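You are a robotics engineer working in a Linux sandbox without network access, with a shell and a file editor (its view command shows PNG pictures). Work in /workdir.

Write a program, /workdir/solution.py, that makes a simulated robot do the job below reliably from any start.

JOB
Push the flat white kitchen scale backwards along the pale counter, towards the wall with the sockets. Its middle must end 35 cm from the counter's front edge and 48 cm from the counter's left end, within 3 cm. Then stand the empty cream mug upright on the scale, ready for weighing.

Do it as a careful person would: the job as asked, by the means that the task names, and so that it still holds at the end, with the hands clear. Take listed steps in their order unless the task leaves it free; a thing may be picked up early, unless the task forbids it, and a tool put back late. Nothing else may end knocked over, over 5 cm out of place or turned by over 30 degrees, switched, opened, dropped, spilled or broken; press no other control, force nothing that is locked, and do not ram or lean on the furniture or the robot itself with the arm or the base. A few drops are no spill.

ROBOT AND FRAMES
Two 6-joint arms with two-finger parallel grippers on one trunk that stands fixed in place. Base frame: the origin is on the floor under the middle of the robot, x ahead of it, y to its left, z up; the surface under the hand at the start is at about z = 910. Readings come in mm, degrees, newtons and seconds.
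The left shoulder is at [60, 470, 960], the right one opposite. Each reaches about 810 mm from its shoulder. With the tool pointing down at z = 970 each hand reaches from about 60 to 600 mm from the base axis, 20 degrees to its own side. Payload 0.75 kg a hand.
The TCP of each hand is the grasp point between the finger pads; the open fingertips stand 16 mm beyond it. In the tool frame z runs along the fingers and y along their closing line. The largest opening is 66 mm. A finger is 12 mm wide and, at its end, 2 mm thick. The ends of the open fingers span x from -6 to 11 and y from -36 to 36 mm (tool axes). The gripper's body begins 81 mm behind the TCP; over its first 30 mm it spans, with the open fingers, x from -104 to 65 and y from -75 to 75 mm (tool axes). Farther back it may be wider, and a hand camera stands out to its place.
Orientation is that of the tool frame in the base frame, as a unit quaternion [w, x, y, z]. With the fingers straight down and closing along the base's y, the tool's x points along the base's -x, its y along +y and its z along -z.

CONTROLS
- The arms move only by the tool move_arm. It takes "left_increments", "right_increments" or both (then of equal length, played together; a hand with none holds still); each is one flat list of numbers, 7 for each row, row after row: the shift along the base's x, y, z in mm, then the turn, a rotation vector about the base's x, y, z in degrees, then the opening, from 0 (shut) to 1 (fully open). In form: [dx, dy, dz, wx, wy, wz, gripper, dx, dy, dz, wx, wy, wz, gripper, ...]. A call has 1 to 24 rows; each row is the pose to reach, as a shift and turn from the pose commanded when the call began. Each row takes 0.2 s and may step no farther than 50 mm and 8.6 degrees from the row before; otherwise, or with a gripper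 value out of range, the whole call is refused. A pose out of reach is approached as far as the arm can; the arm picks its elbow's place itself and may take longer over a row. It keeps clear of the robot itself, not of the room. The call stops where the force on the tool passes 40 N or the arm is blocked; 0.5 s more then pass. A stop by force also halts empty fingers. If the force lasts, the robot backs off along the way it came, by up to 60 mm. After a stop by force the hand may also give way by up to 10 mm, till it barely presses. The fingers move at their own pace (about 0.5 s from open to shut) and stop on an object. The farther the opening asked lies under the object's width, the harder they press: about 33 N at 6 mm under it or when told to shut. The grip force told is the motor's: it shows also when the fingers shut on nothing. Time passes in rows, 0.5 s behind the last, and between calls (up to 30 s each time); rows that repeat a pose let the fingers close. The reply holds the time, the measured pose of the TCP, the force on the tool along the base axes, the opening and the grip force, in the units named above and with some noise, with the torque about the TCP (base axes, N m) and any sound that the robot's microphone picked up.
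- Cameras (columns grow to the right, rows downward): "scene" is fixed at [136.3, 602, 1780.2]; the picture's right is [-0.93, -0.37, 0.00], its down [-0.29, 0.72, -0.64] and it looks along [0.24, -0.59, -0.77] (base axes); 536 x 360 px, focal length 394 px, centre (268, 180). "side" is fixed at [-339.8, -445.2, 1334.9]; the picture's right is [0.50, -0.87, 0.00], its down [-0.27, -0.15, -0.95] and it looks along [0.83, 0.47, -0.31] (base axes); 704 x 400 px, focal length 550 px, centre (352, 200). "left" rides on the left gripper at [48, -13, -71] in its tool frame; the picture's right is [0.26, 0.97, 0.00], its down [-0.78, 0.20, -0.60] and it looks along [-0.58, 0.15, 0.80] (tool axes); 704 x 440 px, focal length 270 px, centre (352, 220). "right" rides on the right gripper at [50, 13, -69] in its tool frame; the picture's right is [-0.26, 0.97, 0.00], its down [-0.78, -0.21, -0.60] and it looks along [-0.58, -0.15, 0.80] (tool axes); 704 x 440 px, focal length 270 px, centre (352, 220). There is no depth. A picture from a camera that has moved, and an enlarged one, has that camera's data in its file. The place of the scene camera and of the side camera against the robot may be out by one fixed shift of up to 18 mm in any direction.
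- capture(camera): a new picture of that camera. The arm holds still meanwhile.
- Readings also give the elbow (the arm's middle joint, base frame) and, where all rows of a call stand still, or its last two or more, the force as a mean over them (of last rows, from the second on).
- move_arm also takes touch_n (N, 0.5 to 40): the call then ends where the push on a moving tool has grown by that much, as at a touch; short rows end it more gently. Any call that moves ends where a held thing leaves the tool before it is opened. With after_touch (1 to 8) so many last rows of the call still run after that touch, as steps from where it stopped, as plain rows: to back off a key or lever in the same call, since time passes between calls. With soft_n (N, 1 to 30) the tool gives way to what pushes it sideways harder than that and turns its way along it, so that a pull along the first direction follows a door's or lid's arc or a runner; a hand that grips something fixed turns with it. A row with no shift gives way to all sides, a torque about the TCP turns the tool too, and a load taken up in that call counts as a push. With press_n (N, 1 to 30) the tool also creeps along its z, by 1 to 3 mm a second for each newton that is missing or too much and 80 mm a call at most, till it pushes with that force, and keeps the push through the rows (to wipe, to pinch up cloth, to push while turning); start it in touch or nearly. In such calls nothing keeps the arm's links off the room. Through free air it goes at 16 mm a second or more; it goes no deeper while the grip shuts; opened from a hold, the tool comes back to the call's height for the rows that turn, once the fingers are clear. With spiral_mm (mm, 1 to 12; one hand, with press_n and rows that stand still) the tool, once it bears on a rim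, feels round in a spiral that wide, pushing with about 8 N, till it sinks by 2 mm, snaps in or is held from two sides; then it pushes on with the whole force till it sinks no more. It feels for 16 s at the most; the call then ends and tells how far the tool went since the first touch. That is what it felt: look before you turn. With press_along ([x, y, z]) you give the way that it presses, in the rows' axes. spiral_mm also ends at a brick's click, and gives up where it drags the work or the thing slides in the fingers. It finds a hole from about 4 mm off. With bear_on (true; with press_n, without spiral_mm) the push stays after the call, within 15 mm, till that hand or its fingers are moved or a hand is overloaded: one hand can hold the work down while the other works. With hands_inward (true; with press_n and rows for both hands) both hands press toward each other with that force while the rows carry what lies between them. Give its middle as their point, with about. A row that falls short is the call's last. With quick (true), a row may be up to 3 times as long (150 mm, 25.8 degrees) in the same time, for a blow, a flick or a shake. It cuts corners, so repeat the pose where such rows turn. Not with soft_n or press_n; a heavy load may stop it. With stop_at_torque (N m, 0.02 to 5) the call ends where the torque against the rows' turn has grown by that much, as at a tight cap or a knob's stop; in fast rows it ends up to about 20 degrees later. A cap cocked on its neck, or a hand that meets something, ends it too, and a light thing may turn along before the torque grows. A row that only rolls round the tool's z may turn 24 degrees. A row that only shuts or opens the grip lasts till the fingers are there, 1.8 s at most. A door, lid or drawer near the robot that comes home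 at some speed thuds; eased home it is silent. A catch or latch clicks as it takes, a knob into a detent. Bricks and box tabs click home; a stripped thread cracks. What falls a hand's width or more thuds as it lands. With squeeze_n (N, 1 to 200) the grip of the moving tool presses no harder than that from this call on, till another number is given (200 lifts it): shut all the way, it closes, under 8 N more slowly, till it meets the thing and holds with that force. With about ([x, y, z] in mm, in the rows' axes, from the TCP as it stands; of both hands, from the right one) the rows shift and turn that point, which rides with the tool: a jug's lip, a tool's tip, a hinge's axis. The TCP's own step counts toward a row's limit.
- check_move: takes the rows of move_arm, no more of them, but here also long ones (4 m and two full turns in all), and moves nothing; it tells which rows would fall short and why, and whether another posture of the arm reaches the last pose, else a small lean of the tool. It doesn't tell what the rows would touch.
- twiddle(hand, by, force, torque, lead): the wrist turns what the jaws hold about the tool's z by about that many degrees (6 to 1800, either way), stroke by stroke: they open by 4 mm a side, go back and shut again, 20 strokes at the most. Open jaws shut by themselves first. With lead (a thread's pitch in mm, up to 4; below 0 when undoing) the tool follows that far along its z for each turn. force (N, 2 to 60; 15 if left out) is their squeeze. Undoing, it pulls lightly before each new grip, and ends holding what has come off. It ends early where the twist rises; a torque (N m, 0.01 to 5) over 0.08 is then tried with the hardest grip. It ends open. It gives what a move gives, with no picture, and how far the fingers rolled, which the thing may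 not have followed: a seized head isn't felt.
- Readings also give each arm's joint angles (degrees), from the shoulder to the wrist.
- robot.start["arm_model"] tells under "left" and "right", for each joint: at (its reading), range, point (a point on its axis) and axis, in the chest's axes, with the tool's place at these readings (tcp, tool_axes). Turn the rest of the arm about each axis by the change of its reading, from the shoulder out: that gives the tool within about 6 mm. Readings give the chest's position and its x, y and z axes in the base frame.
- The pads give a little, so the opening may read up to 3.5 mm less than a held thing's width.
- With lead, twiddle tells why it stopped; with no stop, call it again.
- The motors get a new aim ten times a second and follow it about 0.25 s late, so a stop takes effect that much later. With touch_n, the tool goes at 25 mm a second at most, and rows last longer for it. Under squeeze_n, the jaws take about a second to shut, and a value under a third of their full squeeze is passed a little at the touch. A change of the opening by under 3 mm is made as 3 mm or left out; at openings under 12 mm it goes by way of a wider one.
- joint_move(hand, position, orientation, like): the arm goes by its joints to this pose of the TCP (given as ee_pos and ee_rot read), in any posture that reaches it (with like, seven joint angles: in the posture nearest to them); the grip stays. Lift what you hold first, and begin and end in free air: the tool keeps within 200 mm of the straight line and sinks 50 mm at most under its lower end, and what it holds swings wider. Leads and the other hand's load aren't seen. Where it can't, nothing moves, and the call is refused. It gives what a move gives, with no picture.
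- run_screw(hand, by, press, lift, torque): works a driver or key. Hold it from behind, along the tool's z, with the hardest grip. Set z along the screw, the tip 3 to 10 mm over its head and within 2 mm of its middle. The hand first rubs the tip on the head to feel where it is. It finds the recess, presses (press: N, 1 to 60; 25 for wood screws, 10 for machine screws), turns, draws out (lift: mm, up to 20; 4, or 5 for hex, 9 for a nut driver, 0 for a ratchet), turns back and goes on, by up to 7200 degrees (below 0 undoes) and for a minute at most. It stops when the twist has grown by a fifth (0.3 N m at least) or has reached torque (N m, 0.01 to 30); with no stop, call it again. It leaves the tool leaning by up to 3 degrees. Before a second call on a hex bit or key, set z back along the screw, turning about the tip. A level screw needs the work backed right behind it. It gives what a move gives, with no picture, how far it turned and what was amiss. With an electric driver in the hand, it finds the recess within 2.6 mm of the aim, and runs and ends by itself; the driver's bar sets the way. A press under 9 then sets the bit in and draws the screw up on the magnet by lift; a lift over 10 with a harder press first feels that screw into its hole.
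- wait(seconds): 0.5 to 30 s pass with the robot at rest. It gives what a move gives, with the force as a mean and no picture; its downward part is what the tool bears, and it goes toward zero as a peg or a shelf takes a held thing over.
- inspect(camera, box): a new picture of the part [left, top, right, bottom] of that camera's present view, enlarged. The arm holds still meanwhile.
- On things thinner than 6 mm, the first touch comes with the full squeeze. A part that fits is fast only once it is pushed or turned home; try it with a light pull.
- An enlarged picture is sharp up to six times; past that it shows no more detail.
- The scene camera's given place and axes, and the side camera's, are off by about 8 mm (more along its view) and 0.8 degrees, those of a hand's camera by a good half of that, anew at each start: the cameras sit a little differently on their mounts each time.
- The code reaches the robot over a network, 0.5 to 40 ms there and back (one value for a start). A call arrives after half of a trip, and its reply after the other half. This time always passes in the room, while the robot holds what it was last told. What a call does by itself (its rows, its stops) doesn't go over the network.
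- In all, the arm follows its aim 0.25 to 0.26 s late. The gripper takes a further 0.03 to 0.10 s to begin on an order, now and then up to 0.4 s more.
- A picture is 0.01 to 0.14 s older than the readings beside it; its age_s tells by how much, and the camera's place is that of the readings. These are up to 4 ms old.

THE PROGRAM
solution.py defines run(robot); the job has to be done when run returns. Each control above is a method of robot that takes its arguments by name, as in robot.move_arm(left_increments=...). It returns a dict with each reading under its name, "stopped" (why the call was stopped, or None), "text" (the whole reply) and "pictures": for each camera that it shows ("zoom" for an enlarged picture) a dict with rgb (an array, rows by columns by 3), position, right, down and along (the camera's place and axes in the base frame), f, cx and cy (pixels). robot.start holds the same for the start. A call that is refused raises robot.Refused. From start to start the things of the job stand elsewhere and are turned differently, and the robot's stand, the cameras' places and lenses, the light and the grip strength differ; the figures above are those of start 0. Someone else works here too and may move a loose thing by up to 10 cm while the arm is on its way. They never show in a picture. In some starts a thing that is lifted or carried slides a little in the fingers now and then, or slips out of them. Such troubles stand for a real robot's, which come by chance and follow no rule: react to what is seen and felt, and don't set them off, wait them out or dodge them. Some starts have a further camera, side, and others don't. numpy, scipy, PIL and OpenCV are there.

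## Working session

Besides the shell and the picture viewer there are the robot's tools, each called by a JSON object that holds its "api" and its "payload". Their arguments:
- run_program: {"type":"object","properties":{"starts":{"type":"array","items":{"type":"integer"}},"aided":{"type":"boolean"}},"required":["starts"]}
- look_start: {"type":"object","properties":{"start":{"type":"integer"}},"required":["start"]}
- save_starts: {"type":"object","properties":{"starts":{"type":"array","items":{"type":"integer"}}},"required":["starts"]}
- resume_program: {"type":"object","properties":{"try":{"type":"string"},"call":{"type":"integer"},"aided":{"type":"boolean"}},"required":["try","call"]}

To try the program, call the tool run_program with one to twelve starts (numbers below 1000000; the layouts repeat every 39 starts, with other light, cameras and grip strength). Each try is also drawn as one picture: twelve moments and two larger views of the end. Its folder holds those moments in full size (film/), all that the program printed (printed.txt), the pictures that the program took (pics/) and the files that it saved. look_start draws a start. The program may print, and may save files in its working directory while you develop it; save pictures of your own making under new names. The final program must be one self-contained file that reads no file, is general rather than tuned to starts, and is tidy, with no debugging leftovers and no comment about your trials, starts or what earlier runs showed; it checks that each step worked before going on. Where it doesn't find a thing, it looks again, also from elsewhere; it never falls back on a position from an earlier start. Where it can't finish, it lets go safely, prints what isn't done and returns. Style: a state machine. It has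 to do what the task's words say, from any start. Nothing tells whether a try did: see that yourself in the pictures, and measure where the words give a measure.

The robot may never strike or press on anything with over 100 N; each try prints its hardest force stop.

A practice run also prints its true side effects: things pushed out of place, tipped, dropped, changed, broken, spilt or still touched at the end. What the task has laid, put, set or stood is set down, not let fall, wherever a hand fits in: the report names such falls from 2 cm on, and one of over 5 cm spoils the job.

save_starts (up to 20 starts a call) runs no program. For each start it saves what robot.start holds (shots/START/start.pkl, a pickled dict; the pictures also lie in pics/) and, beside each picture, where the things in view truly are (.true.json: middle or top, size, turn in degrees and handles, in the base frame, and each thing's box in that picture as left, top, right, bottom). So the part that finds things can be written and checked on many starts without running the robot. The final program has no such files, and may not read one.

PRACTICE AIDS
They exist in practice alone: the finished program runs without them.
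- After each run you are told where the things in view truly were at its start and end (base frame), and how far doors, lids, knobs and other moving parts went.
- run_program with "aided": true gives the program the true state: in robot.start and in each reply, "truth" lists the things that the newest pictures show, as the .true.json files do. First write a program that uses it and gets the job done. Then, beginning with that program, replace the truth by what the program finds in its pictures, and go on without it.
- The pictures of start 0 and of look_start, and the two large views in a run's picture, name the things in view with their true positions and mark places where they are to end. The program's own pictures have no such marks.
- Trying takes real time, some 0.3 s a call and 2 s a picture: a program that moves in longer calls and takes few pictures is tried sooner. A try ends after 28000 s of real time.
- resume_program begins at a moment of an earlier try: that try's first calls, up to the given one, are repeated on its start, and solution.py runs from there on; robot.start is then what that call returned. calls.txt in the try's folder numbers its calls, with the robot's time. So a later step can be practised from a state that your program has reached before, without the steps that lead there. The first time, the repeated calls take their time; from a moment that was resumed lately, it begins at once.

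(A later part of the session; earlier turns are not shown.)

{"api": "run_program", "payload": {"starts": [32,33,34,35,36,37,38,217,224,225]}}

```text
start 32: the program ran to its end; ended at 177 s after 120 calls; force stops 0; side effects: none; picture: runs/036_start32/film.png
truly, at the start (base frame, mm): kitchen scale middle [449.0, -103.0, 919.0], turned -90.0 degrees; tea counter worktop top [579.0, -400.0, 910.0], turned -90.0 degrees; mug middle [442.0, 78.0, 957.0], turned -103.0 degrees; kitchen scale tare button middle [363.0, -158.0, 929.0], slid to -0.0 (shut 0.0, open 2.0); kettle switch middle [573.0, 133.0, 948.0], turned to 0.0 degrees (shut 0.0, open 14.0); mug middle [509.0, 268.0, 957.0], turned 90.0 degrees; teaspoon middle [370.0, -450.0, 917.0], turned 90.0 degrees; top tea counter drawer middle [516.0, 38.0, 787.0], slid to 0.0 (shut 0.0, open 475.0); kettle lid middle [671.0, 185.0, 1125.0], turned to -0.0 degrees (shut 0.0, open 82.0); kettle middle [670.0, 157.0, 1024.0], turned -90.0 degrees; kettle base middle [670.0, 188.0, 921.0], turned -90.0 degrees
truly, at the end (base frame, mm): kitchen scale middle [623.0, -122.0, 919.0], turned -88.0 degrees; tea counter worktop top [579.0, -400.0, 910.0], turned -90.0 degrees; mug middle [628.0, -131.0, 975.0], turned -135.0 degrees; dial middle [380.0, -620.0, 958.0], turned to 0.0 degrees (shut 0.0, open 355.0); teaspoon middle [370.0, -450.0, 917.0], turned 90.0 degrees; kitchen timer middle [380.0, -620.0, 927.0], turned -90.0 degrees; electric cooking pot heat dial middle [553.0, -460.0, 962.0], turned to 210.0 degrees (shut 210.0, open 0.0); mug middle [509.0, 268.0, 957.0], turned 90.0 degrees; electric cooking pot lid middle [683.0, -460.0, 1125.0], turned -90.0 degrees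; electric cooking pot middle [683.0, -460.0, 1005.0], turned -90.0 degrees
truly, parts that move: kitchen scale tare button slides from 0 (shut) to 2 (open) mm: -0 at the start, -0 to -0 on the way, -0 at the end; kettle switch turns from 0 (shut) to 14 (open) degrees: 0 at the start, 0 to 0 on the way, 0 at the end; top tea counter drawer slides from 0 (shut) to 475 (open) mm: 0 at the start, 0 to 0 on the way, 0 at the end; kettle lid turns from 0 (shut) to 82 (open) degrees: -0 at the start, -0 to -0 on the way, -0 at the end; dial turns from 0 (shut) to 355 (open) degrees: 0 at the start, 0 to 0 on the way, 0 at the end; electric cooking pot heat dial turns from 210 (shut) to 0 (open) degrees: 210 at the start, 210 to 210 on the way, 210 at the end; wall cupboard light button slides from 0 (shut) to 2 (open) mm: -0 at the start, -0 to -0 on the way, -0 at the end; second tea counter drawer slides from 0 (shut) to 475 (open) mm: 0 at the start, 0 to 0 on the way, 0 at the end
Done.

start 33: the program ran to its end; ended at 164 s after 119 calls; force stops 0; side effects: none; picture: runs/036_start33/film.png
truly, at the start (base frame, mm): kitchen scale middle [485.0, -183.0, 919.0], turned -90.0 degrees; tea counter worktop top [579.0, -400.0, 910.0], turned -90.0 degrees; mug middle [333.0, 40.0, 957.0], turned -153.0 degrees; kitchen scale tare button middle [399.0, -238.0, 929.0], slid to -0.0 (shut 0.0, open 2.0); mug middle [430.0, 187.0, 957.0], turned 90.0 degrees; teaspoon middle [370.0, -450.0, 917.0], turned 90.0 degrees; kettle switch middle [573.0, 133.0, 948.0], turned to 0.0 degrees (shut 0.0, open 14.0); electric cooking pot heat dial middle [553.0, -460.0, 962.0], turned to 210.0 degrees (shut 210.0, open 0.0); top tea counter drawer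 middle [516.0, 38.0, 787.0], slid to 0.0 (shut 0.0, open 475.0); dial middle [380.0, -620.0, 958.0], turned to 0.0 degrees (shut 0.0, open 355.0); kettle lid middle [671.0, 185.0, 1125.0], turned to -0.0 degrees (shut 0.0, open 82.0); kitchen timer middle [380.0, -620.0, 927.0], turned -90.0 degrees; electric cooking pot lid middle [683.0, -460.0, 1125.0], turned -90.0 degrees; kettle middle [670.0, 157.0, 1024.0], turned -90.0 degrees; electric cooking pot middle [683.0, -460.0, 1005.0], turned -90.0 degrees; kettle base middle [670.0, 188.0, 921.0], turned -90.0 degrees
truly, at the end (base frame, mm): kitchen scale middle [623.0, -130.0, 919.0], turned -94.0 degrees; tea counter worktop top [579.0, -400.0, 910.0], turned -90.0 degrees; mug middle [611.0, -127.0, 975.0], turned -139.0 degrees; teaspoon middle [370.0, -450.0, 917.0], turned 90.0 degrees; dial middle [380.0, -620.0, 958.0], turned to 0.0 degrees (shut 0.0, open 355.0); kitchen timer middle [380.0, -620.0, 927.0], turned -90.0 degrees; electric cooking pot heat dial middle [553.0, -460.0, 962.0], turned to 210.0 degrees (shut 210.0, open 0.0); mug middle [430.0, 187.0, 957.0], turned 90.0 degrees; electric cooking pot lid middle [683.0, -460.0, 1125.0], turned -90.0 degrees; electric cooking pot middle [683.0, -460.0, 1005.0], turned -90.0 degrees
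truly, parts that move: kitchen scale tare button slides from 0 (shut) to 2 (open) mm: -0 at the start, -0 to -0 on the way, -0 at the end; kettle switch turns from 0 (shut) to 14 (open) degrees: 0 at the start, 0 to 0 on the way, 0 at the end; electric cooking pot heat dial turns from 210 (shut) to 0 (open) degrees: 210 at the start, 210 to 210 on the way, 210 at the end; top tea counter drawer slides from 0 (shut) to 475 (open) mm: 0 at the start, 0 to 0 on the way, 0 at the end; dial turns from 0 (shut) to 355 (open) degrees: 0 at the start, 0 to 0 on the way, 0 at the end; kettle lid turns from 0 (shut) to 82 (open) degrees: -0 at the start, -0 to -0 on the way, -0 at the end; second tea counter drawer slides from 0 (shut) to 475 (open) mm: 0 at the start, 0 to 0 on the way, 0 at the end
Done.

start 34: the program ran to its end; ended at 192 s after 115 calls; force stops 0; side effects: none; picture: runs/036_start34/film.png
truly, at the start (base frame, mm): kitchen scale middle [562.0, 47.0, 919.0], turned -90.0 degrees; tea counter worktop top [579.0, -200.0, 910.0], turned -90.0 degrees; mug middle [396.0, 226.0, 957.0], turned 51.0 degrees; teaspoon middle [370.0, -250.0, 917.0], turned 90.0 degrees; kitchen scale tare button middle [476.0, -8.0, 929.0], slid to -0.0 (shut 0.0, open 2.0); kettle switch middle [573.0, 333.0, 948.0], turned to 0.0 degrees (shut 0.0, open 14.0); electric cooking pot heat dial middle [553.0, -260.0, 962.0], turned to 210.0 degrees (shut 210.0, open 0.0); mug middle [506.0, 468.0, 957.0], turned 90.0 degrees; top tea counter drawer middle [516.0, 238.0, 787.0], slid to 0.0 (shut 0.0, open 475.0); dial middle [380.0, -420.0, 958.0], turned to 0.0 degrees (shut 0.0, open 355.0); kitchen timer middle [380.0, -420.0, 927.0], turned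 -90.0 degrees; kettle lid middle [671.0, 385.0, 1125.0], turned to -0.0 degrees (shut 0.0, open 82.0); kettle middle [670.0, 357.0, 1024.0], turned -90.0 degrees; electric cooking pot lid middle [683.0, -260.0, 1125.0], turned -90.0 degrees
truly, at the end (base frame, mm): kitchen scale middle [628.0, 66.0, 919.0], turned -91.0 degrees; tea counter worktop top [579.0, -200.0, 910.0], turned -90.0 degrees; mug middle [652.0, 51.0, 975.0], turned 5.0 degrees; dial middle [380.0, -420.0, 958.0], turned to 0.0 degrees (shut 0.0, open 355.0); kitchen timer middle [380.0, -420.0, 927.0], turned -90.0 degrees; mug middle [506.0, 468.0, 957.0], turned 90.0 degrees; teaspoon middle [370.0, -250.0, 917.0], turned 90.0 degrees; induction plate heat dial middle [429.0, -760.0, 947.0], turned to 210.0 degrees (shut 210.0, open 0.0); kettle switch middle [573.0, 333.0, 948.0], turned to 0.0 degrees (shut 0.0, open 14.0); electric cooking pot heat dial middle [553.0, -260.0, 962.0], turned to 210.0 degrees (shut 210.0, open 0.0); kettle lid middle [671.0, 385.0, 1125.0], turned to -0.0 degrees (shut 0.0, open 82.0); kettle middle [670.0, 357.0, 1024.0], turned -90.0 degrees; induction plate middle [605.0, -680.0, 942.0], turned -90.0 degrees
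truly, parts that move: kitchen scale tare button slides from 0 (shut) to 2 (open) mm: -0 at the start, -0 to -0 on the way, -0 at the end; kettle switch turns from 0 (shut) to 14 (open) degrees: 0 at the start, 0 to 0 on the way, 0 at the end; electric cooking pot heat dial turns from 210 (shut) to 0 (open) degrees: 210 at the start, 210 to 210 on the way, 210 at the end; top tea counter drawer slides from 0 (shut) to 475 (open) mm: 0 at the start, 0 to 0 on the way, 0 at the end; dial turns from 0 (shut) to 355 (open) degrees: 0 at the start, 0 to 0 on the way, 0 at the end; kettle lid turns from 0 (shut) to 82 (open) degrees: -0 at the start, -0 to -0 on the way, -0 at the end; induction plate heat dial turns from 210 (shut) to 0 (open) degrees: 210 at the start, 210 to 210 on the way, 210 at the end; left wall cupboard door turns from 0 (shut) to 108 (open) degrees: 0 at the start, 0 to 0 on the way, 0 at the end
pick_up: the mug isn't where it was
carry: the mug slipped out
Done.

start 35: the program ran to its end; ended at 213 s after 156 calls; force stops 0; side effects: none; picture: runs/036_start35/film.png
truly, at the start (base frame, mm): kitchen scale middle [346.0, -197.0, 919.0], turned -90.0 degrees; tea counter worktop top [579.0, -500.0, 910.0], turned -90.0 degrees; mug middle [381.0, 19.0, 957.0], turned 46.0 degrees; kitchen scale tare button middle [260.0, -252.0, 929.0], slid to -0.0 (shut 0.0, open 2.0); teaspoon middle [370.0, -550.0, 917.0], turned 90.0 degrees; electric cooking pot heat dial middle [553.0, -560.0, 962.0], turned to 210.0 degrees (shut 210.0, open 0.0); mug middle [430.0, 205.0, 957.0], turned 90.0 degrees; electric cooking pot lid middle [683.0, -560.0, 1125.0], turned -90.0 degrees; dial middle [380.0, -720.0, 958.0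], turned to 0.0 degrees (shut 0.0, open 355.0); kitchen timer middle [380.0, -720.0, 927.0], turned -90.0 degrees; electric cooking pot middle [683.0, -560.0, 1005.0], turned -90.0 degrees
truly, at the end (base frame, mm): kitchen scale middle [628.0, -232.0, 919.0], turned -92.0 degrees; tea counter worktop top [579.0, -500.0, 910.0], turned -90.0 degrees; mug middle [658.0, -225.0, 975.0], turned 53.0 degrees; teaspoon middle [370.0, -550.0, 917.0], turned 90.0 degrees; dial middle [380.0, -720.0, 958.0], turned to 0.0 degrees (shut 0.0, open 355.0); kitchen timer middle [380.0, -720.0, 927.0], turned -90.0 degrees; electric cooking pot heat dial middle [553.0, -560.0, 962.0], turned to 210.0 degrees (shut 210.0, open 0.0); mug middle [430.0, 205.0, 957.0], turned 90.0 degrees; kitchen scale tare button middle [540.0, -284.0, 929.0], slid to -0.0 (shut 0.0, open 2.0); electric cooking pot lid middle [683.0, -560.0, 1125.0], turned -90.0 degrees
truly, parts that move: kitchen scale tare button slides from 0 (shut) to 2 (open) mm: -0 at the start, -0 to -0 on the way, -0 at the end; electric cooking pot heat dial turns from 210 (shut) to 0 (open) degrees: 210 at the start, 210 to 210 on the way, 210 at the end; dial turns from 0 (shut) to 355 (open) degrees: 0 at the start, 0 to 0 on the way, 0 at the end; kettle switch turns from 0 (shut) to 14 (open) degrees: 0 at the start, 0 to 0 on the way, 0 at the end; kettle lid turns from 0 (shut) to 82 (open) degrees: -0 at the start, -0 to -0 on the way, -0 at the end; top tea counter drawer slides from 0 (shut) to 475 (open) mm: 0 at the start, 0 to 0 on the way, 0 at the end; second tea counter drawer slides from 0 (shut) to 475 (open) mm: 0 at the start, 0 to 0 on the way, 0 at the end
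Done.

start 36: the program ran to its end; ended at 122 s after 92 calls; force stops 0; side effects: none; picture: runs/036_start36/film.png
truly, at the start (base frame, mm): kitchen scale middle [437.0, -133.0, 919.0], turned -90.0 degrees; tea counter worktop top [579.0, -400.0, 910.0], turned -90.0 degrees; mug middle [365.0, 54.0, 957.0], turned -30.0 degrees; kitchen scale tare button middle [351.0, -188.0, 929.0], slid to -0.0 (shut 0.0, open 2.0); teaspoon middle [370.0, -450.0, 917.0], turned 90.0 degrees; mug middle [470.0, 268.0, 957.0], turned 90.0 degrees; kettle switch middle [573.0, 133.0, 948.0], turned to 0.0 degrees (shut 0.0, open 14.0); top tea counter drawer middle [516.0, 38.0, 787.0], slid to 0.0 (shut 0.0, open 475.0); electric cooking pot heat dial middle [553.0, -460.0, 962.0], turned to 210.0 degrees (shut 210.0, open 0.0); kettle lid middle [671.0, 185.0, 1125.0], turned to -0.0 degrees (shut 0.0, open 82.0); kettle middle [670.0, 157.0, 1024.0], turned -90.0 degrees
truly, at the end (base frame, mm): kitchen scale middle [618.0, -128.0, 919.0], turned -90.0 degrees; tea counter worktop top [579.0, -400.0, 910.0], turned -90.0 degrees; mug middle [627.0, -134.0, 975.0], turned -23.0 degrees; dial middle [380.0, -620.0, 958.0], turned to 0.0 degrees (shut 0.0, open 355.0); teaspoon middle [370.0, -450.0, 917.0], turned 90.0 degrees; kitchen timer middle [380.0, -620.0, 927.0], turned -90.0 degrees; electric cooking pot heat dial middle [553.0, -460.0, 962.0], turned to 210.0 degrees (shut 210.0, open 0.0); mug middle [470.0, 268.0, 957.0], turned 90.0 degrees; electric cooking pot lid middle [683.0, -460.0, 1125.0], turned -90.0 degrees; electric cooking pot middle [683.0, -460.0, 1005.0], turned -90.0 degrees
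truly, parts that move: kitchen scale tare button slides from 0 (shut) to 2 (open) mm: -0 at the start, -0 to -0 on the way, -0 at the end; kettle switch turns from 0 (shut) to 14 (open) degrees: 0 at the start, 0 to 0 on the way, 0 at the end; top tea counter drawer slides from 0 (shut) to 475 (open) mm: 0 at the start, 0 to 0 on the way, 0 at the end; electric cooking pot heat dial turns from 210 (shut) to 0 (open) degrees: 210 at the start, 210 to 210 on the way, 210 at the end; kettle lid turns from 0 (shut) to 82 (open) degrees: -0 at the start, -0 to -0 on the way, -0 at the end; dial turns from 0 (shut) to 355 (open) degrees: 0 at the start, 0 to 0 on the way, 0 at the end; second tea counter drawer slides from 0 (shut) to 475 (open) mm: 0 at the start, 0 to 0 on the way, 0 at the end
Done.

start 37: the program ran to its end; ended at 219 s after 137 calls; force stops 0; side effects: none; picture: runs/036_start37/film.png
truly, at the start (base frame, mm): kitchen scale middle [477.0, -186.0, 919.0], turned -90.0 degrees; tea counter worktop top [579.0, -400.0, 910.0], turned -90.0 degrees; mug middle [396.0, -4.0, 957.0], turned 25.0 degrees; kitchen scale tare button middle [391.0, -241.0, 929.0], slid to -0.0 (shut 0.0, open 2.0); teaspoon middle [370.0, -450.0, 917.0], turned 90.0 degrees; electric cooking pot heat dial middle [553.0, -460.0, 962.0], turned to 210.0 degrees (shut 210.0, open 0.0); mug middle [430.0, 231.0, 957.0], turned 90.0 degrees; kettle switch middle [573.0, 133.0, 948.0], turned to 0.0 degrees (shut 0.0, open 14.0); dial middle [380.0, -620.0, 958.0], turned to 0.0 degrees (shut 0.0, open 355.0); electric cooking pot lid middle [683.0, -460.0, 1125.0], turned -90.0 degrees; kitchen timer middle [380.0, -620.0, 927.0], turned -90.0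 degrees; electric cooking pot middle [683.0, -460.0, 1005.0], turned -90.0 degrees; top tea counter drawer middle [516.0, 38.0, 787.0], slid to 0.0 (shut 0.0, open 475.0); kettle lid middle [670.0, 185.0, 1125.0], turned to -0.0 degrees (shut 0.0, open 82.0); kettle middle [670.0, 157.0, 1024.0], turned -90.0 degrees
truly, at the end (base frame, mm): kitchen scale middle [623.0, -127.0, 919.0], turned -92.0 degrees; tea counter worktop top [579.0, -400.0, 910.0], turned -90.0 degrees; mug middle [648.0, -123.0, 975.0], turned 9.0 degrees; teaspoon middle [370.0, -450.0, 917.0], turned 90.0 degrees; dial middle [380.0, -620.0, 958.0], turned to 0.0 degrees (shut 0.0, open 355.0); kitchen timer middle [380.0, -620.0, 927.0], turned -90.0 degrees; electric cooking pot heat dial middle [553.0, -460.0, 962.0], turned to 210.0 degrees (shut 210.0, open 0.0); mug middle [430.0, 231.0, 957.0], turned 90.0 degrees; electric cooking pot lid middle [683.0, -460.0, 1125.0], turned -90.0 degrees; electric cooking pot middle [683.0, -460.0, 1005.0], turned -90.0 degrees
truly, parts that move: kitchen scale tare button slides from 0 (shut) to 2 (open) mm: -0 at the start, -0 to -0 on the way, -0 at the end; electric cooking pot heat dial turns from 210 (shut) to 0 (open) degrees: 210 at the start, 210 to 210 on the way, 210 at the end; kettle switch turns from 0 (shut) to 14 (open) degrees: 0 at the start, 0 to 0 on the way, 0 at the end; dial turns from 0 (shut) to 355 (open) degrees: 0 at the start, 0 to 0 on the way, 0 at the end; top tea counter drawer slides from 0 (shut) to 475 (open) mm: 0 at the start, 0 to 0 on the way, 0 at the end; kettle lid turns from 0 (shut) to 82 (open) degrees: -0 at the start, -0 to -0 on the way, -0 at the end; second tea counter drawer slides from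 0 (shut) to 475 (open) mm: 0 at the start, 0 to 0 on the way, 0 at the end
pick_up: the mug isn't where it was
Done.

start 38: the program ran to its end; ended at 183 s after 126 calls; force stops 0; side effects: none; picture: runs/036_start38/film.png
truly, at the start (base frame, mm): kitchen scale middle [432.0, -171.0, 919.0], turned -90.0 degrees; tea counter worktop top [579.0, -400.0, 910.0], turned -90.0 degrees; mug middle [359.0, 40.0, 957.0], turned -60.0 degrees; kitchen scale tare button middle [346.0, -226.0, 929.0], slid to -0.0 (shut 0.0, open 2.0); mug middle [382.0, 268.0, 957.0], turned 90.0 degrees; teaspoon middle [370.0, -450.0, 917.0], turned 90.0 degrees; kettle lid middle [671.0, 185.0, 1125.0], turned to -0.0 degrees (shut 0.0, open 82.0); electric cooking pot heat dial middle [553.0, -460.0, 962.0], turned to 210.0 degrees (shut 210.0, open 0.0); kettle switch middle [573.0, 133.0, 948.0], turned to 0.0 degrees (shut 0.0, open 14.0); kettle middle [670.0, 157.0, 1024.0], turned -90.0 degrees; kettle base middle [670.0, 188.0, 921.0], turned -90.0 degrees
truly, at the end (base frame, mm): kitchen scale middle [620.0, -129.0, 919.0], turned -92.0 degrees; tea counter worktop top [579.0, -400.0, 910.0], turned -90.0 degrees; mug middle [626.0, -148.0, 975.0], turned -57.0 degrees; dial middle [380.0, -620.0, 958.0], turned to 0.0 degrees (shut 0.0, open 355.0); teaspoon middle [370.0, -450.0, 917.0], turned 90.0 degrees; kitchen timer middle [380.0, -620.0, 927.0], turned -90.0 degrees; mug middle [382.0, 268.0, 957.0], turned 90.0 degrees; electric cooking pot heat dial middle [553.0, -460.0, 962.0], turned to 210.0 degrees (shut 210.0, open 0.0); electric cooking pot lid middle [683.0, -460.0, 1125.0], turned -90.0 degrees; electric cooking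 pot middle [683.0, -460.0, 1005.0], turned -90.0 degrees
truly, parts that move: kitchen scale tare button slides from 0 (shut) to 2 (open) mm: -0 at the start, -0 to -0 on the way, -0 at the end; kettle lid turns from 0 (shut) to 82 (open) degrees: -0 at the start, -0 to -0 on the way, -0 at the end; electric cooking pot heat dial turns from 210 (shut) to 0 (open) degrees: 210 at the start, 210 to 210 on the way, 210 at the end; kettle switch turns from 0 (shut) to 14 (open) degrees: 0 at the start, 0 to 0 on the way, 0 at the end; dial turns from 0 (shut) to 355 (open) degrees: 0 at the start, 0 to 0 on the way, 0 at the end; top tea counter drawer slides from 0 (shut) to 475 (open) mm: 0 at the start, 0 to 0 on the way, 0 at the end
push: the scale isn't before the fingers
Done.

start 217: the program ran to its end; ended at 196 s after 133 calls; force stops 0; side effects: none; picture: runs/036_start217/film.png
truly, at the start (base frame, mm): kitchen scale middle [422.0, 79.0, 919.0], turned -90.0 degrees; tea counter worktop top [629.0, -50.0, 910.0], turned -90.0 degrees; mug middle [529.0, 386.0, 957.0], turned -5.0 degrees; kitchen scale tare button middle [336.0, 24.0, 929.0], slid to -0.0 (shut 0.0, open 2.0); teaspoon middle [420.0, -100.0, 917.0], turned 90.0 degrees; dial middle [430.0, -270.0, 958.0], turned to 0.0 degrees (shut 0.0, open 355.0); kitchen timer middle [430.0, -270.0, 927.0], turned -90.0 degrees; mug middle [480.0, 529.0, 957.0], turned 90.0 degrees; electric cooking pot heat dial middle [603.0, -110.0, 962.0], turned to 210.0 degrees (shut 210.0, open 0.0); kettle switch middle [623.0, 483.0, 948.0], turned to 0.0 degrees (shut 0.0, open 14.0); top tea counter drawer middle [566.0, 388.0, 787.0], slid to 0.0 (shut 0.0, open 475.0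)
truly, at the end (base frame, mm): kitchen scale middle [666.0, 222.0, 919.0], turned -81.0 degrees; tea counter worktop top [629.0, -50.0, 910.0], turned -90.0 degrees; mug middle [689.0, 212.0, 975.0], turned 5.0 degrees; mug middle [480.0, 529.0, 957.0], turned 90.0 degrees; induction plate heat dial middle [479.0, -610.0, 947.0], turned to 210.0 degrees (shut 210.0, open 0.0); dial middle [430.0, -270.0, 958.0], turned to 0.0 degrees (shut 0.0, open 355.0); kitchen timer middle [430.0, -270.0, 927.0], turned -90.0 degrees; kettle switch middle [623.0, 483.0, 948.0], turned to 0.0 degrees (shut 0.0, open 14.0); induction plate middle [655.0, -530.0, 942.0], turned -90.0 degrees
truly, parts that move: kitchen scale tare button slides from 0 (shut) to 2 (open) mm: -0 at the start, -0 to -0 on the way, -0 at the end; dial turns from 0 (shut) to 355 (open) degrees: 0 at the start, 0 to 0 on the way, 0 at the end; electric cooking pot heat dial turns from 210 (shut) to 0 (open) degrees: 210 at the start, 210 to 210 on the way, 210 at the end; kettle switch turns from 0 (shut) to 14 (open) degrees: 0 at the start, 0 to 0 on the way, 0 at the end; top tea counter drawer slides from 0 (shut) to 475 (open) mm: 0 at the start, 0 to 0 on the way, 0 at the end; kettle lid turns from 0 (shut) to 82 (open) degrees: -0 at the start, -0 to -0 on the way, -0 at the end; left tea counter cupboard door turns from 0 (shut) to 94 (open) degrees: 0 at the start, 0 to 0 on the way, 0 at the end; second tea counter drawer slides from 0 (shut) to 475 (open) mm: 0 at the start, 0 to 0 on the way, 0 at the end
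push: the scale isn't before the fingers
Done.

start 224: the program ran to its end; ended at 213 s after 156 calls; force stops 0; side effects: none; picture: runs/036_start224/film.png
truly, at the start (base frame, mm): kitchen scale middle [365.0, -132.0, 919.0], turned -90.0 degrees; tea counter worktop top [579.0, -450.0, 910.0], turned -90.0 degrees; mug middle [434.0, 57.0, 957.0], turned -143.0 degrees; kitchen scale tare button middle [279.0, -187.0, 929.0], slid to -0.0 (shut 0.0, open 2.0); mug middle [394.0, 218.0, 957.0], turned 90.0 degrees; teaspoon middle [370.0, -500.0, 917.0], turned 90.0 degrees; kettle switch middle [573.0, 83.0, 948.0], turned to 0.0 degrees (shut 0.0, open 14.0); electric cooking pot heat dial middle [553.0, -510.0, 962.0], turned to 210.0 degrees (shut 210.0, open 0.0); kettle lid middle [671.0, 135.0, 1125.0], turned to -0.0 degrees (shut 0.0, open 82.0); top tea counter drawer middle [516.0, -12.0, 787.0], slid to 0.0 (shut 0.0, open 475.0); kettle middle [670.0, 107.0, 1024.0], turned -90.0 degrees; dial middle [380.0, -670.0, 958.0], turned to 0.0 degrees (shut 0.0, open 355.0); kettle base middle [670.0, 138.0, 921.0], turned -90.0 degrees; electric cooking pot lid middle [683.0, -510.0, 1125.0], turned -90.0 degrees; kitchen timer middle [380.0, -670.0, 927.0], turned -90.0 degrees
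truly, at the end (base frame, mm): kitchen scale middle [627.0, -183.0, 919.0], turned -91.0 degrees; tea counter worktop top [579.0, -450.0, 910.0], turned -90.0 degrees; mug middle [621.0, -191.0, 975.0], turned -158.0 degrees; teaspoon middle [370.0, -500.0, 917.0], turned 90.0 degrees; dial middle [380.0, -670.0, 958.0], turned to 0.0 degrees (shut 0.0, open 355.0); kitchen timer middle [380.0, -670.0, 927.0], turned -90.0 degrees; electric cooking pot heat dial middle [553.0, -510.0, 962.0], turned to 210.0 degrees (shut 210.0, open 0.0); mug middle [394.0, 218.0, 957.0], turned 90.0 degrees; electric cooking pot lid middle [683.0, -510.0, 1125.0], turned -90.0 degrees; kitchen scale tare button middle [540.0, -236.0, 929.0], slid to -0.0 (shut 0.0, open 2.0); electric cooking pot middle [683.0, -510.0, 1005.0], turned -90.0 degrees
truly, parts that move: kitchen scale tare button slides from 0 (shut) to 2 (open) mm: -0 at the start, -0 to -0 on the way, -0 at the end; kettle switch turns from 0 (shut) to 14 (open) degrees: 0 at the start, 0 to 0 on the way, 0 at the end; electric cooking pot heat dial turns from 210 (shut) to 0 (open) degrees: 210 at the start, 210 to 210 on the way, 210 at the end; kettle lid turns from 0 (shut) to 82 (open) degrees: -0 at the start, -0 to -0 on the way, -0 at the end; top tea counter drawer slides from 0 (shut) to 475 (open) mm: 0 at the start, 0 to 0 on the way, 0 at the end; dial turns from 0 (shut) to 355 (open) degrees: 0 at the start, 0 to 0 on the way, 0 at the end; second tea counter drawer slides from 0 (shut) to 475 (open) mm: 0 at the start, 0 to 0 on the way, 0 at the end
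Done.

start 225: the program ran to its end; ended at 159 s after 98 calls; force stops 3, the hardest at 40 N; side effects: none; picture: runs/036_start225/film.png
truly, at the start (base frame, mm): kitchen scale middle [597.0, -127.0, 919.0], turned -90.0 degrees; tea counter worktop top [629.0, -400.0, 910.0], turned -90.0 degrees; mug middle [490.0, 71.0, 957.0], turned 145.0 degrees; kitchen scale tare button middle [511.0, -182.0, 929.0], slid to -0.0 (shut 0.0, open 2.0); mug middle [550.0, 268.0, 957.0], turned 90.0 degrees; teaspoon middle [420.0, -450.0, 917.0], turned 90.0 degrees; kettle switch middle [623.0, 133.0, 948.0], turned to 0.0 degrees (shut 0.0, open 14.0); top tea counter drawer middle [566.0, 38.0, 787.0], slid to 0.0 (shut 0.0, open 475.0); electric cooking pot heat dial middle [603.0, -460.0, 962.0], turned to 210.0 degrees (shut 210.0, open 0.0); kettle lid middle [720.0, 185.0, 1125.0], turned to -0.0 degrees (shut 0.0, open 82.0)
truly, at the end (base frame, mm): kitchen scale middle [676.0, -123.0, 919.0], turned -91.0 degrees; tea counter worktop top [629.0, -400.0, 910.0], turned -90.0 degrees; mug middle [662.0, -113.0, 975.0], turned 106.0 degrees; teaspoon middle [420.0, -450.0, 917.0], turned 90.0 degrees; dial middle [430.0, -620.0, 958.0], turned to 0.0 degrees (shut 0.0, open 355.0); kitchen timer middle [430.0, -620.0, 927.0], turned -90.0 degrees; electric cooking pot heat dial middle [603.0, -460.0, 962.0], turned to 210.0 degrees (shut 210.0, open 0.0); mug middle [550.0, 268.0, 957.0], turned 90.0 degrees
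truly, parts that move: kitchen scale tare button slides from 0 (shut) to 2 (open) mm: -0 at the start, -0 to -0 on the way, -0 at the end; kettle switch turns from 0 (shut) to 14 (open) degrees: 0 at the start, 0 to 0 on the way, 0 at the end; top tea counter drawer slides from 0 (shut) to 475 (open) mm: 0 at the start, 0 to 0 on the way, 0 at the end; electric cooking pot heat dial turns from 210 (shut) to 0 (open) degrees: 210 at the start, 210 to 210 on the way, 210 at the end; kettle lid turns from 0 (shut) to 82 (open) degrees: -0 at the start, -0 to -0 on the way, -0 at the end; dial turns from 0 (shut) to 355 (open) degrees: 0 at the start, 0 to 0 on the way, 0 at the end; second tea counter drawer slides from 0 (shut) to 475 (open) mm: 0 at the start, 0 to 0 on the way, 0 at the end
pick_up: the mug doesn't show from close by
Done.
```

```bash
cd /workdir && cmp solution.py runs/036_start32/solution.py && echo "solution.py is the tested file" && python3 - <<'EOF'
import cv2,numpy as np
ims=[]
for s in (32,33,34,35,36,37,38,217,224,225):
    f=cv2.imread(f'runs/036_start{s}/film.png'); ims.append(cv2.putText(f[400:600,960:1280].copy(),str(s),(250,190),0,0.8,(0,255,255),2))
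ims+= [ims[0]*0]*2
cv2.imwrite('v/a.png',np.vstack([np.hstack(ims[i:i+4]) for i in range(0,12,4)]))
EOF
```

```text
solution.py is the tested file
```

View /workdir/v/a.png

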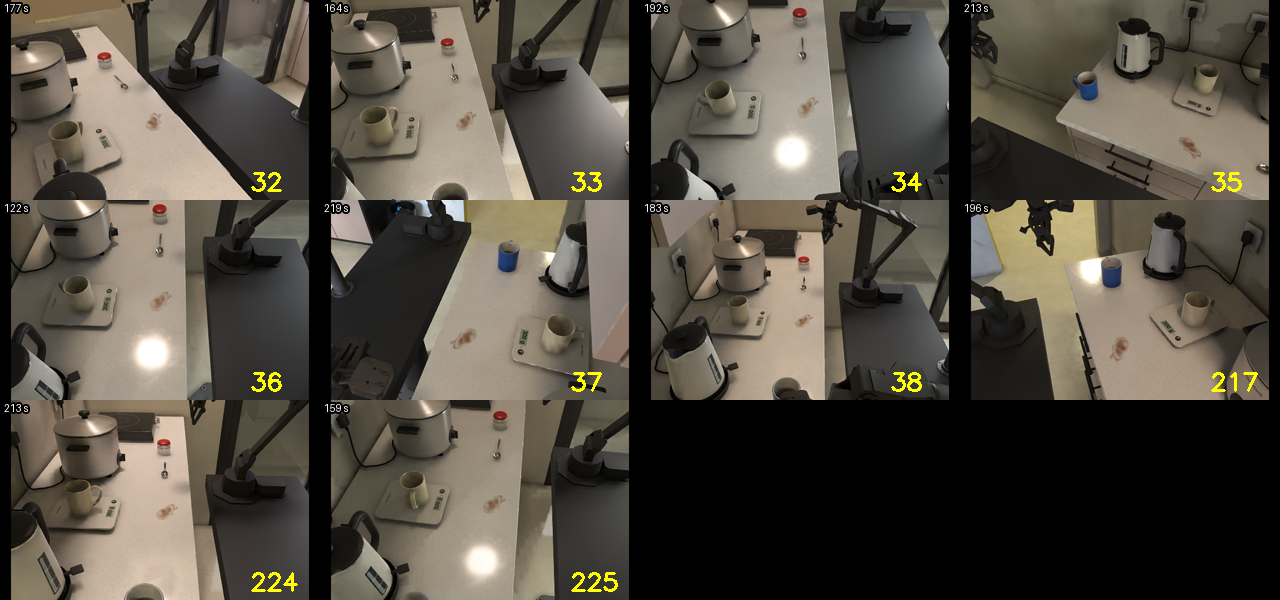

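View /workdir/runs/036_start34/film.png

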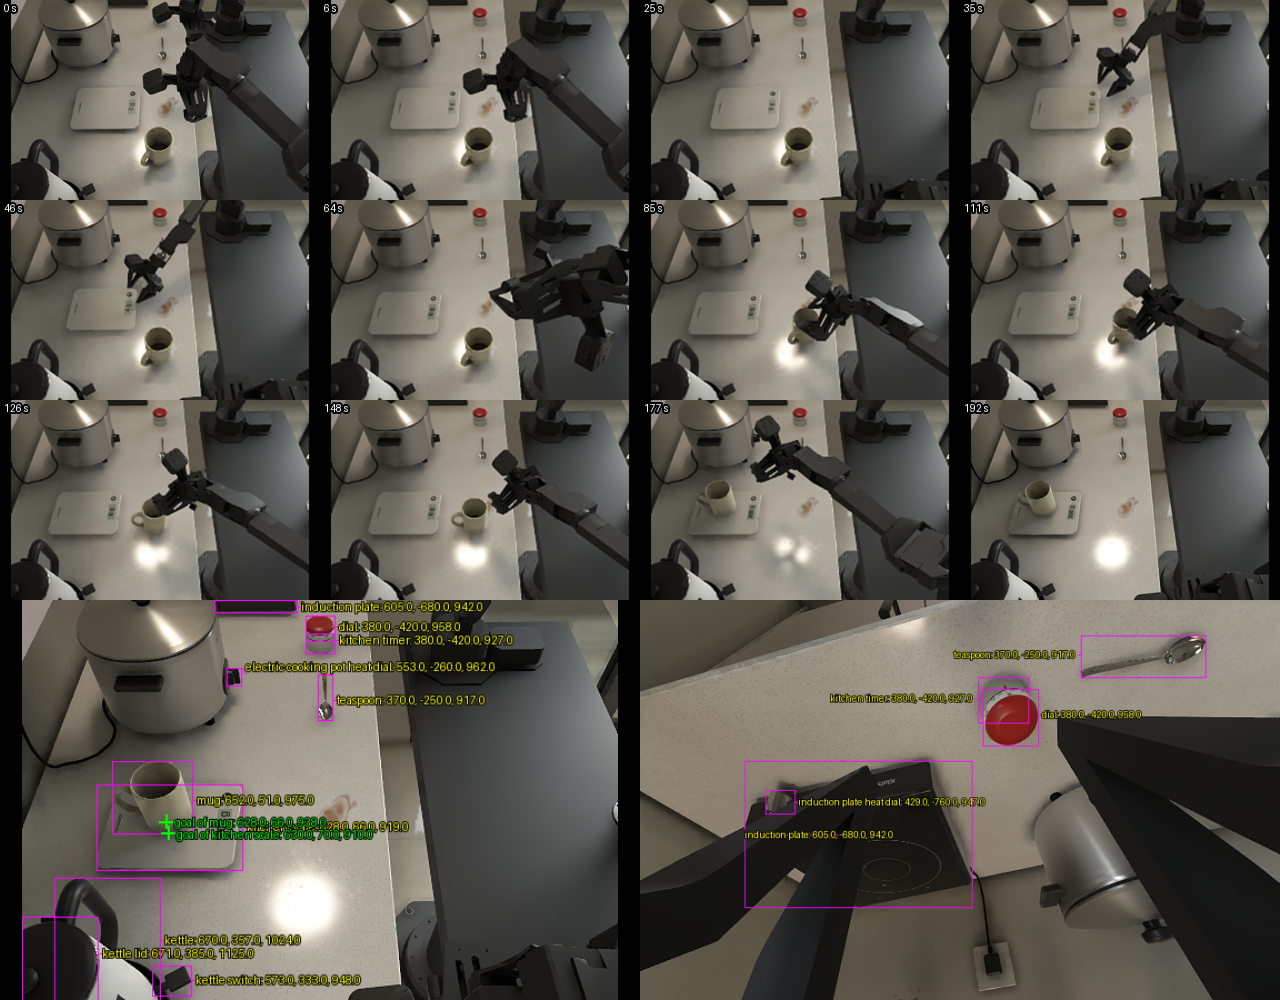

